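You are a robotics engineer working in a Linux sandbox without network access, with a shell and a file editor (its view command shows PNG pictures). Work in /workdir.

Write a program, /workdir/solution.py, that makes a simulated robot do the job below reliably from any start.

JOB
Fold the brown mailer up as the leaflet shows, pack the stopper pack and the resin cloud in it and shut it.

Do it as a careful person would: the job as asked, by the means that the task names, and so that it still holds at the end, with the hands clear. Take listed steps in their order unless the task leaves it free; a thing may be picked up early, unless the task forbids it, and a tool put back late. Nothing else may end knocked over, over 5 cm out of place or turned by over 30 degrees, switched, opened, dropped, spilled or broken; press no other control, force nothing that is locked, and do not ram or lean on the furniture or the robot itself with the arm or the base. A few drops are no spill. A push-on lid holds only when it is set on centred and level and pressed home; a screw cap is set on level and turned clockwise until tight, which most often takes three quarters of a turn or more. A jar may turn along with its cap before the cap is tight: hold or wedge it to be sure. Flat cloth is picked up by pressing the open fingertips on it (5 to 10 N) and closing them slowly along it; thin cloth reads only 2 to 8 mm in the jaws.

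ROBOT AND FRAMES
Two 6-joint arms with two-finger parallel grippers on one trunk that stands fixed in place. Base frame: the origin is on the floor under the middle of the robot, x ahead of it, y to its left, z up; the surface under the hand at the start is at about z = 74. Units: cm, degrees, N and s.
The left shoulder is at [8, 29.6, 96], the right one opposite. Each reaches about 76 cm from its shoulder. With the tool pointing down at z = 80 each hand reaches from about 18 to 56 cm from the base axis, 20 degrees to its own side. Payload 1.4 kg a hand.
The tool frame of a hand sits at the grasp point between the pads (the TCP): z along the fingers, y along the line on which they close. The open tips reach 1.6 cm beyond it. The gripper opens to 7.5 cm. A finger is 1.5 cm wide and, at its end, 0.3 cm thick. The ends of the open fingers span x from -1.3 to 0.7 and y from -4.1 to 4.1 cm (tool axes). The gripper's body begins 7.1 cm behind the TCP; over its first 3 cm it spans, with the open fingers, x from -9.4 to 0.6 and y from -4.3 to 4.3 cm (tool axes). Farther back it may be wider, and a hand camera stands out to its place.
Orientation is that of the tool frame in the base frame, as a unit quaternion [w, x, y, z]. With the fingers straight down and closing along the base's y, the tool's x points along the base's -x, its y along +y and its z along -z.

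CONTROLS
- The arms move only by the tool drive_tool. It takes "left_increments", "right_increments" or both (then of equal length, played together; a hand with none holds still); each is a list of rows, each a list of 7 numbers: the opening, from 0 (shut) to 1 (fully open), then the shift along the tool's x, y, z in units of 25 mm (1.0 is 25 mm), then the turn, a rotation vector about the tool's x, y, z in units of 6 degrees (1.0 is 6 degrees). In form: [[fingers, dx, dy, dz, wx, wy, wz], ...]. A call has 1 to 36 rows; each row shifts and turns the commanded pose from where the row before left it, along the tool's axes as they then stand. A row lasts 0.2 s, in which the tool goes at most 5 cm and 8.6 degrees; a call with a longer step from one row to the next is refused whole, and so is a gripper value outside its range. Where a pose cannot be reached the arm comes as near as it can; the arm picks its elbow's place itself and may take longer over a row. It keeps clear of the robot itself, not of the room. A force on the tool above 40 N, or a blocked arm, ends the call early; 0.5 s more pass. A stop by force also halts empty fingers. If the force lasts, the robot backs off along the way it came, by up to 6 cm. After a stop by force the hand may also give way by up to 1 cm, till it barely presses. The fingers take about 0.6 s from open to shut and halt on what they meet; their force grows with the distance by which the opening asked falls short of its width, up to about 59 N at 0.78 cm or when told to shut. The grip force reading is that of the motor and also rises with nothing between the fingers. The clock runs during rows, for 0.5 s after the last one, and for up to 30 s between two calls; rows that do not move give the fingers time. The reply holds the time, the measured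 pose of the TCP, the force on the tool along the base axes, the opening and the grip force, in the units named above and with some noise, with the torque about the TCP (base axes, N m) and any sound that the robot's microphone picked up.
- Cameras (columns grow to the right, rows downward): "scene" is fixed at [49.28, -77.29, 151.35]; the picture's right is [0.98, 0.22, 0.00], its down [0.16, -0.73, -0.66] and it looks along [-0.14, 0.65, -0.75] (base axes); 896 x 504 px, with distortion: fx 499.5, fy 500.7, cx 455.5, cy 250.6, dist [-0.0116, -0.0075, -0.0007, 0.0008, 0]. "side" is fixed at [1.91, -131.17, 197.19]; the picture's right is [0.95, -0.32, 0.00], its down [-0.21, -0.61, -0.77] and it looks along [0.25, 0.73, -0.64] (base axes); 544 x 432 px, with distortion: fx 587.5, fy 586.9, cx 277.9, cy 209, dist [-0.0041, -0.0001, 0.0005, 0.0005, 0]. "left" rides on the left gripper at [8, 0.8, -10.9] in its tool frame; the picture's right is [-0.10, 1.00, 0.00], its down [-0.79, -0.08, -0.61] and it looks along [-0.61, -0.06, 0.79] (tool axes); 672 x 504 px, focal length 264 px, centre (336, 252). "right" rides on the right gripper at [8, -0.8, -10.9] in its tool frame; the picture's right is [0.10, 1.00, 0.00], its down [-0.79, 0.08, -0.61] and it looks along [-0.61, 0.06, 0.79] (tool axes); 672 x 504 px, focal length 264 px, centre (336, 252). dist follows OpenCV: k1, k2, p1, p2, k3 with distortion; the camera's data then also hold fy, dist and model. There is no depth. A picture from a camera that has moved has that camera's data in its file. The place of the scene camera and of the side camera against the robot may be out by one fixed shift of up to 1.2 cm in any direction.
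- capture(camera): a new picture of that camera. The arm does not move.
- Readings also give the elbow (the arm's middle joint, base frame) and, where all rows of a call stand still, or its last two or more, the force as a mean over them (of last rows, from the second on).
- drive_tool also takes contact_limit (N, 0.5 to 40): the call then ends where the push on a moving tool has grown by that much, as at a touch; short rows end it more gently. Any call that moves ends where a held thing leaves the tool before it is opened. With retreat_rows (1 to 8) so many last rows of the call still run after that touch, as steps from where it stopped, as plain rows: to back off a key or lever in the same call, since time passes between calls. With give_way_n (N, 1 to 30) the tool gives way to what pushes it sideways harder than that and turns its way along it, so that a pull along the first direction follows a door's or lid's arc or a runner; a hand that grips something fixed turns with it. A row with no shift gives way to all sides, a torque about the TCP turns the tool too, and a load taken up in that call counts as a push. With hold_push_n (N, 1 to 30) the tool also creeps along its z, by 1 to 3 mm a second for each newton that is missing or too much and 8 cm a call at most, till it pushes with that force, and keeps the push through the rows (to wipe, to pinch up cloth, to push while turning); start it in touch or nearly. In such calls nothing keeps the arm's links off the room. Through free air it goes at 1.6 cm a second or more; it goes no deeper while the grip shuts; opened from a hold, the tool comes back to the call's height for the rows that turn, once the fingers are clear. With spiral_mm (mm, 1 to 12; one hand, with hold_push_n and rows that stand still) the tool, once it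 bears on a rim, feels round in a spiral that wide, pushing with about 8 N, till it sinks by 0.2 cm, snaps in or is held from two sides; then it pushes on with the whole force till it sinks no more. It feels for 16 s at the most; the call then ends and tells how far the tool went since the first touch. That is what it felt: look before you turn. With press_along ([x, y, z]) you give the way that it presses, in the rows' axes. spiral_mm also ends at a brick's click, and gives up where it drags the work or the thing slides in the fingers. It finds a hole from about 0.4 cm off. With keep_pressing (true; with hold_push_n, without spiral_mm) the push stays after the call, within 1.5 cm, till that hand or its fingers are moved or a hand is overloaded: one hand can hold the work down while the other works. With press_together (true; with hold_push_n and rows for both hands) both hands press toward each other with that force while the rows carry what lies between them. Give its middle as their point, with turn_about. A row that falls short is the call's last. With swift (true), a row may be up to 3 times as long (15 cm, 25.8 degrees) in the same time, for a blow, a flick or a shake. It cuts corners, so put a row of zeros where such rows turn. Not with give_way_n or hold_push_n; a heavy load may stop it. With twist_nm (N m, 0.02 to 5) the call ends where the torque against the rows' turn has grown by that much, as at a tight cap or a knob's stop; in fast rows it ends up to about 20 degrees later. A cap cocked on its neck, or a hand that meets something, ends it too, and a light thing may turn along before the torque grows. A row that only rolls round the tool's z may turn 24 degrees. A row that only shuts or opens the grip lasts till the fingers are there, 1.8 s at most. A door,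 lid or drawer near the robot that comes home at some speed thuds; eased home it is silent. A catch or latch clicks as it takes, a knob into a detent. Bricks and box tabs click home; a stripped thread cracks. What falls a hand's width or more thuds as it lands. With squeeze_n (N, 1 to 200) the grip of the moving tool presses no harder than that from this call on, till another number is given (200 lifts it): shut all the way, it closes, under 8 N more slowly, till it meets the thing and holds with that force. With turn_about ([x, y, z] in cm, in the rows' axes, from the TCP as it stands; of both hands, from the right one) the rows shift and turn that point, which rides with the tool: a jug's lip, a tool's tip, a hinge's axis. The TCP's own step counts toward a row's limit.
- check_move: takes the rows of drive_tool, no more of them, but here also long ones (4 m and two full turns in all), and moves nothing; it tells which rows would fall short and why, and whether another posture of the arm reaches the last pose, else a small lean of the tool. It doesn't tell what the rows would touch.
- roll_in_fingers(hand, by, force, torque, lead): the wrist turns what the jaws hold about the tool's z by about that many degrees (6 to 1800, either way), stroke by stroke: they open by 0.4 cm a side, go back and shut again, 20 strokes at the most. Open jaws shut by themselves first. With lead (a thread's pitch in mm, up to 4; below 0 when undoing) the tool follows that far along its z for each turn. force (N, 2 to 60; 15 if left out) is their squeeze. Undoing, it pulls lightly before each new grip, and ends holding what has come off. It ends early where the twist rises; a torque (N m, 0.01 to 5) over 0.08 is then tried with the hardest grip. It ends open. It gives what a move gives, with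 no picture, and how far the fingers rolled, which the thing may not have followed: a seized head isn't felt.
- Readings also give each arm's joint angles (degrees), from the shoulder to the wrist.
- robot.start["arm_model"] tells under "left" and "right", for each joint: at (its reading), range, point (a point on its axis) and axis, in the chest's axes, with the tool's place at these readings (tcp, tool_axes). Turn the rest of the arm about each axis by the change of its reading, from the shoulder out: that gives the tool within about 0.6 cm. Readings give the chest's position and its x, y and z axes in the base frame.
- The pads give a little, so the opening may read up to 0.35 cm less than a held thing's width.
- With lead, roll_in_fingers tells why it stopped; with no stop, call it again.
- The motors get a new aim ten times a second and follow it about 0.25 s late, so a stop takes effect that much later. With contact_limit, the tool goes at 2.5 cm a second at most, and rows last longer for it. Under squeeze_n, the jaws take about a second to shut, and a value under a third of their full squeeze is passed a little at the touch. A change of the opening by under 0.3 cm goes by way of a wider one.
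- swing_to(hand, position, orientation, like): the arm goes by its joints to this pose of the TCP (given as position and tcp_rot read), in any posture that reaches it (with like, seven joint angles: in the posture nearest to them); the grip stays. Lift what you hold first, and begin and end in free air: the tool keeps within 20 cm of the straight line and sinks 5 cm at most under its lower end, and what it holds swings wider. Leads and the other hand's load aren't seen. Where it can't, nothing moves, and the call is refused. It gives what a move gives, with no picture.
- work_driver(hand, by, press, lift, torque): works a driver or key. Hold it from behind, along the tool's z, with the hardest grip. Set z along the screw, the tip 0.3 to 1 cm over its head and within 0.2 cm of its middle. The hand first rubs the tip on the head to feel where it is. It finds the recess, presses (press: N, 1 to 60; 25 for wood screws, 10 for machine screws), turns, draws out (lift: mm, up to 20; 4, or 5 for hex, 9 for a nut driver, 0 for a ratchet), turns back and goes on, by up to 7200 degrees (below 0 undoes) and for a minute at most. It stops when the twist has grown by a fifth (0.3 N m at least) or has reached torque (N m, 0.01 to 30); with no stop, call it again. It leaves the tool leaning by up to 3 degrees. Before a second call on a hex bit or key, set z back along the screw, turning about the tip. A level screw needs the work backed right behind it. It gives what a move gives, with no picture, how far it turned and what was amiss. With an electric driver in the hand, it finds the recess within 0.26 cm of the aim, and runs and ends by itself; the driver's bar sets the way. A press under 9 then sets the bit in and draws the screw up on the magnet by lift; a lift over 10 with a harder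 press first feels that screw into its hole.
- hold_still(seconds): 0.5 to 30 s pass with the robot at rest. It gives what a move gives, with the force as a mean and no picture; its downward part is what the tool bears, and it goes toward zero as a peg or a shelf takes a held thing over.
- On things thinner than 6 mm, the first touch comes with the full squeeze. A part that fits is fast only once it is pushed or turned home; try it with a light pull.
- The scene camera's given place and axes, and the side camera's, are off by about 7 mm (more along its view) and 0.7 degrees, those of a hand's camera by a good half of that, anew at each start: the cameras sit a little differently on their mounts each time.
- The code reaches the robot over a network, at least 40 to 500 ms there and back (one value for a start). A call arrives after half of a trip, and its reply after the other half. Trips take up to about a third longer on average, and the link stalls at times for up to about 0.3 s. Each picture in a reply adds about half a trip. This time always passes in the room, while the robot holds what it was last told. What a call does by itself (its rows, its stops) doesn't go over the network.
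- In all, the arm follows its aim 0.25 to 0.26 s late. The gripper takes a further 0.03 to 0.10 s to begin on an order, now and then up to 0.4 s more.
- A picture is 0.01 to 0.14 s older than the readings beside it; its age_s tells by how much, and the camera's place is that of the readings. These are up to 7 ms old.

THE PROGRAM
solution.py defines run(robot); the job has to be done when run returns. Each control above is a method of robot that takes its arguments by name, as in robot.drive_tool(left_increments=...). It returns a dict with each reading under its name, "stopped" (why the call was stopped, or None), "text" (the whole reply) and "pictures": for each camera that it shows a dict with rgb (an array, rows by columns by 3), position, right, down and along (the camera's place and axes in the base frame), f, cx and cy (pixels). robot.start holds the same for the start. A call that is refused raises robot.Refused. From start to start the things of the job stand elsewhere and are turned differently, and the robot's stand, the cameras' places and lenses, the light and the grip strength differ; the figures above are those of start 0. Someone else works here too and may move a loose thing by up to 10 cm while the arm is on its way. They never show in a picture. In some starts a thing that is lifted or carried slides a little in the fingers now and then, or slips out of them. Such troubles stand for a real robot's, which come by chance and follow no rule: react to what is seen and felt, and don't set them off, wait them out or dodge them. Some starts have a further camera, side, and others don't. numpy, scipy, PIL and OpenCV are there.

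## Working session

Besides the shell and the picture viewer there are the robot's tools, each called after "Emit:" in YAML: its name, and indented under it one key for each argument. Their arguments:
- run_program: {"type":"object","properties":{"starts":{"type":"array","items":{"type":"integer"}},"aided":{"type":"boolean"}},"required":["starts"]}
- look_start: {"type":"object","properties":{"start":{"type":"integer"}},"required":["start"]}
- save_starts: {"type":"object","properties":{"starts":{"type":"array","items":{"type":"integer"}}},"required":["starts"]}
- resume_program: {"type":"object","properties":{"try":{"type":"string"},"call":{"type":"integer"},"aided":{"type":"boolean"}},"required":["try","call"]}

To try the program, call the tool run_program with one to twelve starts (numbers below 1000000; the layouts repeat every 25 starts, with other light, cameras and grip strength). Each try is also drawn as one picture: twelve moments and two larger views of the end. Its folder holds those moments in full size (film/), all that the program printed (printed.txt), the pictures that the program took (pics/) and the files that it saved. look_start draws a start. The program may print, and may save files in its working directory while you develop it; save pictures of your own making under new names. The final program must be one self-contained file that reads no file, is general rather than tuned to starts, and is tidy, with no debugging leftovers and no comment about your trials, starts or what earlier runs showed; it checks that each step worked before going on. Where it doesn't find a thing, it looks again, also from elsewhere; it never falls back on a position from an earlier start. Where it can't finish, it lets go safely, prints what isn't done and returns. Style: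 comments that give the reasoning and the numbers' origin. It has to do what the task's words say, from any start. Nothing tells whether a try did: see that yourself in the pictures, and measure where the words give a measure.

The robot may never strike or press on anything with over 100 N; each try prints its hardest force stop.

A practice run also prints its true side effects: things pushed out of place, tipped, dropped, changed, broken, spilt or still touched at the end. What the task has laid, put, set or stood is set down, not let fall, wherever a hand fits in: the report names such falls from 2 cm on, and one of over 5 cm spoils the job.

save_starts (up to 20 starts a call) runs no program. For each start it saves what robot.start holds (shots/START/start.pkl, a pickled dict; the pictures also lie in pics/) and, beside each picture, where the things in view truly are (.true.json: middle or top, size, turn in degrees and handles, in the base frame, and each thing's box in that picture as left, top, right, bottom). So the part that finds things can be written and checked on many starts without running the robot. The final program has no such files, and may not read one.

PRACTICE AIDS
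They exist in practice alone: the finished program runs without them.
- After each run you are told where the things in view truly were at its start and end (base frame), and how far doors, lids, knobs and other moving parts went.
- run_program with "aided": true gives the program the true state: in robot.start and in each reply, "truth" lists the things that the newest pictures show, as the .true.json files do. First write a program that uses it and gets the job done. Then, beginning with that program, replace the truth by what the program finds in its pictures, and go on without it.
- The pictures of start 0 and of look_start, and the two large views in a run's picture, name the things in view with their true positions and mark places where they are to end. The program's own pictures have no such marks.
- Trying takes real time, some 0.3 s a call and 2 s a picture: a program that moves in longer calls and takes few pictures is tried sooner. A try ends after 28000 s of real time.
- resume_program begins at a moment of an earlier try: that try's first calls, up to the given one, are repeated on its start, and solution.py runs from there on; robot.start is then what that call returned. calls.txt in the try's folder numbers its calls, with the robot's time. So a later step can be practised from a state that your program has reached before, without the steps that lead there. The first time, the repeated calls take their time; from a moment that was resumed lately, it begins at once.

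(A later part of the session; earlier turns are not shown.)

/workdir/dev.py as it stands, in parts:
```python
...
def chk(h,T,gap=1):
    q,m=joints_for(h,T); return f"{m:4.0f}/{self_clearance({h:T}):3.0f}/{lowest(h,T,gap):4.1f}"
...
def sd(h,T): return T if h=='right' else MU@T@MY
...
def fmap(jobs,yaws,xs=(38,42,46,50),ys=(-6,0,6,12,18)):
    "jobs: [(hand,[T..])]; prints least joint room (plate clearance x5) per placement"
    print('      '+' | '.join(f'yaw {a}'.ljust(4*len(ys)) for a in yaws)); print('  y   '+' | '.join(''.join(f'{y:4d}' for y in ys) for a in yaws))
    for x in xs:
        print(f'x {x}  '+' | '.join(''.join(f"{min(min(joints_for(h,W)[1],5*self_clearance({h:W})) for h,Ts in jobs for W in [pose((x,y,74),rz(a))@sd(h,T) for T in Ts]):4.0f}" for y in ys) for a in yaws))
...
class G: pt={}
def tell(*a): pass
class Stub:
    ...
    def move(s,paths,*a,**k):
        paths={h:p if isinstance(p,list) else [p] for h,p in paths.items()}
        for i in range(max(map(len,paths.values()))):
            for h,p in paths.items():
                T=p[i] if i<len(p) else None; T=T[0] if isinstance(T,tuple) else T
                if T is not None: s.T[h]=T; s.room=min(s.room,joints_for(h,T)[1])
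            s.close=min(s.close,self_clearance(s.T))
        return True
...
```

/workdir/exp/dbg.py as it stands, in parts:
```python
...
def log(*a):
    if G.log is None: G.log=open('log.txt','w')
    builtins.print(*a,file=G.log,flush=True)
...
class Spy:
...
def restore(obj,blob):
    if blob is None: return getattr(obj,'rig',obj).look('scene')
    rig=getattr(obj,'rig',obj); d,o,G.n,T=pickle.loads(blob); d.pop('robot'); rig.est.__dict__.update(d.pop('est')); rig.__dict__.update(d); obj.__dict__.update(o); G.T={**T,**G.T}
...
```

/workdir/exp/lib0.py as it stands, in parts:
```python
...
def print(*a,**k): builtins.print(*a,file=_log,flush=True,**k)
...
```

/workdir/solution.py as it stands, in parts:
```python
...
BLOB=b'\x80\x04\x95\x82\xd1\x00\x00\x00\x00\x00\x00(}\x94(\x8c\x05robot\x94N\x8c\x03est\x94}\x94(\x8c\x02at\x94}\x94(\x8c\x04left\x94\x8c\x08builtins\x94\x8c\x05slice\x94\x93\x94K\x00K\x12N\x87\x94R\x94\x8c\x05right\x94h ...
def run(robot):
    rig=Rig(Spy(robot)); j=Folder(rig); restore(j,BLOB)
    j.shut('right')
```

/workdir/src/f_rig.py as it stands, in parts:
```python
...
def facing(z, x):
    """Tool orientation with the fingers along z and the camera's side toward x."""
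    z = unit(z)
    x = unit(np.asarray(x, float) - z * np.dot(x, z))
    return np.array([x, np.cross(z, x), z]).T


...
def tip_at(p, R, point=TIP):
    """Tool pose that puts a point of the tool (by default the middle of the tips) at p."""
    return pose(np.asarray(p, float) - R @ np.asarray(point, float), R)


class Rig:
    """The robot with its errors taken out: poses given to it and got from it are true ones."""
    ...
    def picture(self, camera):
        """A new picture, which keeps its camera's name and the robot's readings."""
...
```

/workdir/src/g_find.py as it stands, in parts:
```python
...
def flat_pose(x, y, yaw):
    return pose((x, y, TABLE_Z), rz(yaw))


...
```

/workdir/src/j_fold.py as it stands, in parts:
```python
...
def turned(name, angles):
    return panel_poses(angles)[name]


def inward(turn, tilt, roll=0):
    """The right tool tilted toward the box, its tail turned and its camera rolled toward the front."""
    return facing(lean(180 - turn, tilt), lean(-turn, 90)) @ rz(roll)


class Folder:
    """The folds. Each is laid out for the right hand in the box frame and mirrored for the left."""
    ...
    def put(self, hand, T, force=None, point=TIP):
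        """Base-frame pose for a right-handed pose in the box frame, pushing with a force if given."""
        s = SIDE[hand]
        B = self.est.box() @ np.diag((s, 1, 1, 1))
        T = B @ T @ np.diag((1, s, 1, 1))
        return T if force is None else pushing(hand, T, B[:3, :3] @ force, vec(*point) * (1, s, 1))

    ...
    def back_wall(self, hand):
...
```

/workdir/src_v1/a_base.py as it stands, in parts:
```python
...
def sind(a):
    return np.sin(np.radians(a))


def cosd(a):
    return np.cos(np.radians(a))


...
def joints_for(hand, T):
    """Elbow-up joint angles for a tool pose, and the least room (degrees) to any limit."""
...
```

```bash
cd /workdir && cat > t.py <<'EOF'
from dev import *
def at(a,bent,out=0,az=33):
    T = tip_at((10.9 + out, 8.8 + 0.4 * out, 0.15), facing((-cosd(az), -sind(az), 0), (0, -1, 0)))
    return turned("back_earR", {"back": a, "back_earR": bent}) @ T
B=flat_pose(43,11,-64)
for a,b in ((22,27),(60,8),(90,0),(120,-7),(138,-11),(146,-11),(146,0),(146,-25)):
    W=B@sd('left',at(a,b)); print(a,b,joints_for('left',W)[0].round(),chk('left',W))
k=dict(yaws=(-80,-72,-64,-56),xs=(40,44,48),ys=(0,6,12,18,24))
for Ts in ([at(22,27),at(22,27,5)],[at(146,-11)],[at(146,-20)]): fmap([('left',Ts)],**k)
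EOF
python3 t.py | grep -v '^  y'
cat > exp/e1.py <<'EOF'
def run(robot):
    rig=Rig(Spy(robot)); j=Folder(rig); restore(j,BLOB)
    hs=rig.robot.hold_still
    rig.robot.hold_still=lambda seconds:[hs(seconds=30) for _ in range(4)]
    j.back_wall('left'); rig.move({'left':j.put('left',tip_at((17,-3,13),inward(10,50)))}); rig.picture('left'); tell(); hs(seconds=30); rig.picture('left'); tell(); log(G.T['back'])
EOF
./mk exp/e1.py runs/035_start15/ck_f.pkl
```

```text
22 27 [ 12.  64. -18.  60. -54.  26.]   28/ 19/ 2.6
60 8 [ 11.  42.  17.  26. -58.  49.]   30/ 18/ 2.6
90 0 [  8.  28.  42.  -5. -53.  60.]   35/ 16/ 2.3
120 -7 [  3.  26.  63. -42. -44.  72.]   22/  8/ 2.4
138 -11 [ -1.  35.  72. -70. -37.  81.]   13/  3/ 2.7
146 -11 [ -3.  47.  75. -90. -33.  83.]   -2/ -0/ 1.7
146 0 [  -5.   65.   74. -119.  -29.   71.]  -31/ -2/-0.1
146 -25 [ -3.  27.  70. -52. -33.  98.]   15/  5/ 3.4
      yaw -80              | yaw -72              | yaw -64              | yaw -56             
x 40     7  -7 -24 -29 -34 |   28  15   1 -16 -30 |   32  32  17   3 -16 |   32  32  32  16   1
x 44   -11 -18 -27 -40 -55 |   18   4 -19 -24 -35 |   32  26  10  -8 -25 |   32  32  28  12  -6
x 48   -35 -41 -50 -62 -77 |   -3 -12 -24 -39 -56 |   30  17  -3 -19 -33 |   32  32  23   5 -20
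      yaw -80              | yaw -72              | yaw -64              | yaw -56             
x 40     9  15   9 -15 -40 |   -1  -2   2   2 -23 |  -11 -15 -13  -5  -6 |  -18 -22 -31 -18  -6
x 44    20  24  11  -8 -30 |    9  11  19   7 -13 |    3  -1   3  10   3 |   -2  -8 -11  -5   2
x 48    29  24  12  -4 -23 |   19  20  24  11  -6 |   12  10  14  23   9 |    9   3   2   9  19
      yaw -80              | yaw -72              | yaw -64              | yaw -56             
x 40    22  14  -3 -24 -45 |   13  13  10  -9 -31 |    3   2   4   5 -16 |   -3  -4  -3   1  -1
x 44    23  13  -2 -19 -38 |   25  22  11  -5 -23 |   19  16  15   9  -8 |   10   7   7  11   6
x 48    22  12  -0 -16 -32 |   31  23  12  -2 -17 |   30  25  23  11  -3 |   26  21  19  20  10
```

Emit:
resume_program:
  try: "035_start15"
  call: 126
  aided: true

```text
start 15: the program crashed; ended at 220 s after 2 calls; force stops 0; side effects: mailer right inner is still touched; picture: runs/058_start15/film.png
truly, at the start (base frame, cm): brown mailer middle [39.1, 11.0, 74.2], turned -71.0 degrees; stopper pack middle [43.8, -23.3, 75.0], turned 85.0 degrees; brown mailer inside top [39.4, 11.1, 74.3], turned -71.0 degrees; resin cloud middle [51.0, 46.2, 74.9], turned 49.0 degrees; brown mailer right front ear middle [34.9, -1.8, 74.2], turned to -0.0 degrees (shut 90.0, open 0.0); brown mailer right wall top middle [44.1, -3.6, 74.2], turned to -0.0 degrees (shut 90.0, open 0.0); brown mailer right inner wall middle [45.2, -6.9, 74.2], turned to -0.0 degrees (shut 90.0, open 0.0); brown mailer right outer wall middle [43.0, -0.4, 74.2], turned to 0.0 degrees (shut 90.0, open 0.0); brown mailer left front ear middle [27.8, 18.5, 74.2], turned to -0.0 degrees (shut 90.0, open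 0.0); brown mailer front wall middle [31.2, 8.3, 74.2], turned to -0.0 degrees (shut 90.0, open 0.0); brown mailer left outer wall middle [35.1, 22.3, 74.2], turned to 0.0 degrees (shut 90.0, open 0.0); brown mailer left wall top middle [34.0, 25.6, 74.2], turned to -0.0 degrees (shut 90.0, open 0.0); brown mailer left inner wall middle [32.9, 28.8, 74.2], turned to -0.0 degrees (shut 90.0, open 0.0); brown mailer right back ear middle [50.3, 3.5, 74.2], turned to -0.0 degrees (shut 90.0, open 0.0); brown mailer left back ear middle [43.3, 23.8, 74.2], turned to -0.0 degrees (shut 90.0, open 0.0); brown mailer back wall middle [46.9, 13.7, 74.2], turned to -0.0 degrees (shut 90.0, open 0.0)
truly, at the end (base frame, cm): brown mailer middle [43.1, 10.7, 74.2], turned -64.0 degrees; stopper pack middle [43.8, -23.3, 75.0], turned 85.0 degrees; brown mailer inside top [43.5, 10.9, 74.3], turned -64.0 degrees; resin cloud middle [51.0, 46.2, 74.9], turned 49.0 degrees; brown mailer right inner wall middle [51.5, -6.2, 74.1], turned to 0.4 degrees (shut 90.0, open 0.0); brown mailer right wall top middle [50.0, -3.1, 74.1], turned to -0.4 degrees (shut 90.0, open 0.0); brown mailer left back ear middle [45.4, 23.9, 75.5], turned to 1.1 degrees (shut 90.0, open 0.0); brown mailer left lid wing middle [52.4, 26.5, 79.1], turned to 0.1 degrees (shut 90.0, open 0.0); brown mailer right outer wall middle [48.4, 0.0, 74.2], turned to -0.0 degrees (shut 90.0, open 0.0); brown mailer right front ear middle [42.9, -1.3, 77.1], turned to -1.1 degrees (shut 90.0, open 0.0); brown mailer left wall top middle [36.3, 24.6, 74.2], turned to 0.3 degrees (shut 90.0, open 0.0); brown mailer left inner wall middle [34.8, 27.7, 74.2], turned to 0.0 degrees (shut 90.0, open 0.0); brown mailer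 left outer wall middle [37.8, 21.5, 74.2], turned to 0.0 degrees (shut 90.0, open 0.0); brown mailer right back ear middle [54.9, 4.6, 75.5], turned to 0.1 degrees (shut 90.0, open 0.0); brown mailer left front ear middle [33.4, 17.9, 77.1], turned to -1.1 degrees (shut 90.0, open 0.0); brown mailer back wall middle [50.3, 14.3, 75.6], turned to 26.2 degrees (shut 90.0, open 0.0)
truly, parts that move: brown mailer right front ear turns from 90 (shut) to 0 (open) degrees: -0 at the start, -8.1 to 0.1 on the way, -1.1 at the end; brown mailer right wall top turns from 90 (shut) to 0 (open) degrees: -0 at the start, -0.4 to 0.6 on the way, -0.4 at the end; brown mailer right inner wall turns from 90 (shut) to 0 (open) degrees: -0 at the start, -0 to 1 on the way, 0.4 at the end; brown mailer right outer wall turns from 90 (shut) to 0 (open) degrees: 0 at the start, -0.9 to 0.7 on the way, -0 at the end; brown mailer left front ear turns from 90 (shut) to 0 (open) degrees: -0 at the start, -8.1 to 0.1 on the way, -1.1 at the end; brown mailer front wall turns from 90 (shut) to 0 (open) degrees: -0 at the start, -0 to 140.4 on the way, 83.7 at the end; brown mailer left outer wall turns from 90 (shut) to 0 (open) degrees: 0 at the start, -0.2 to 0.3 on the way, 0 at the end; brown mailer left wall top turns from 90 (shut) to 0 (open) degrees: -0 at the start, -0 to 0.4 on the way, 0.3 at the end
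Traceback (most recent call last):
  File "solution.py", line 1366, in run
    j.back_wall('left'); rig.move({'left':j.put('left',tip_at((17,-3,13),inward(10,50)))}); rig.picture('left'); tell(); hs(seconds=30); rig.picture('left'); tell(); log(G.T['back'])
    ~~~~~~~~~~~^^^^^^^^
  File "solution.py", line 1028, in back_wall
    rig.look(hand); tell()
    ~~~~~~~~^^^^^^
  File "solution.py", line 800, in look
    return self.est.see(self.view(self.picture(camera)), **options)
                        ~~~~~~~~~^^^^^^^^^^^^^^^^^^^^^^
  File "solution.py", line 797, in view
    return View(pic, self.tints[pic.camera], pieces)
                     ~~~~~~~~~~^^^^^^^^^^^^
KeyError: 'left'
```

```bash
cd /workdir && ./lg | tail -8
```

```text
127 l [-14.4 8.73 4.96] e [-0.2 0.02 -0.02] F [0 -6 2] g 4.54
```

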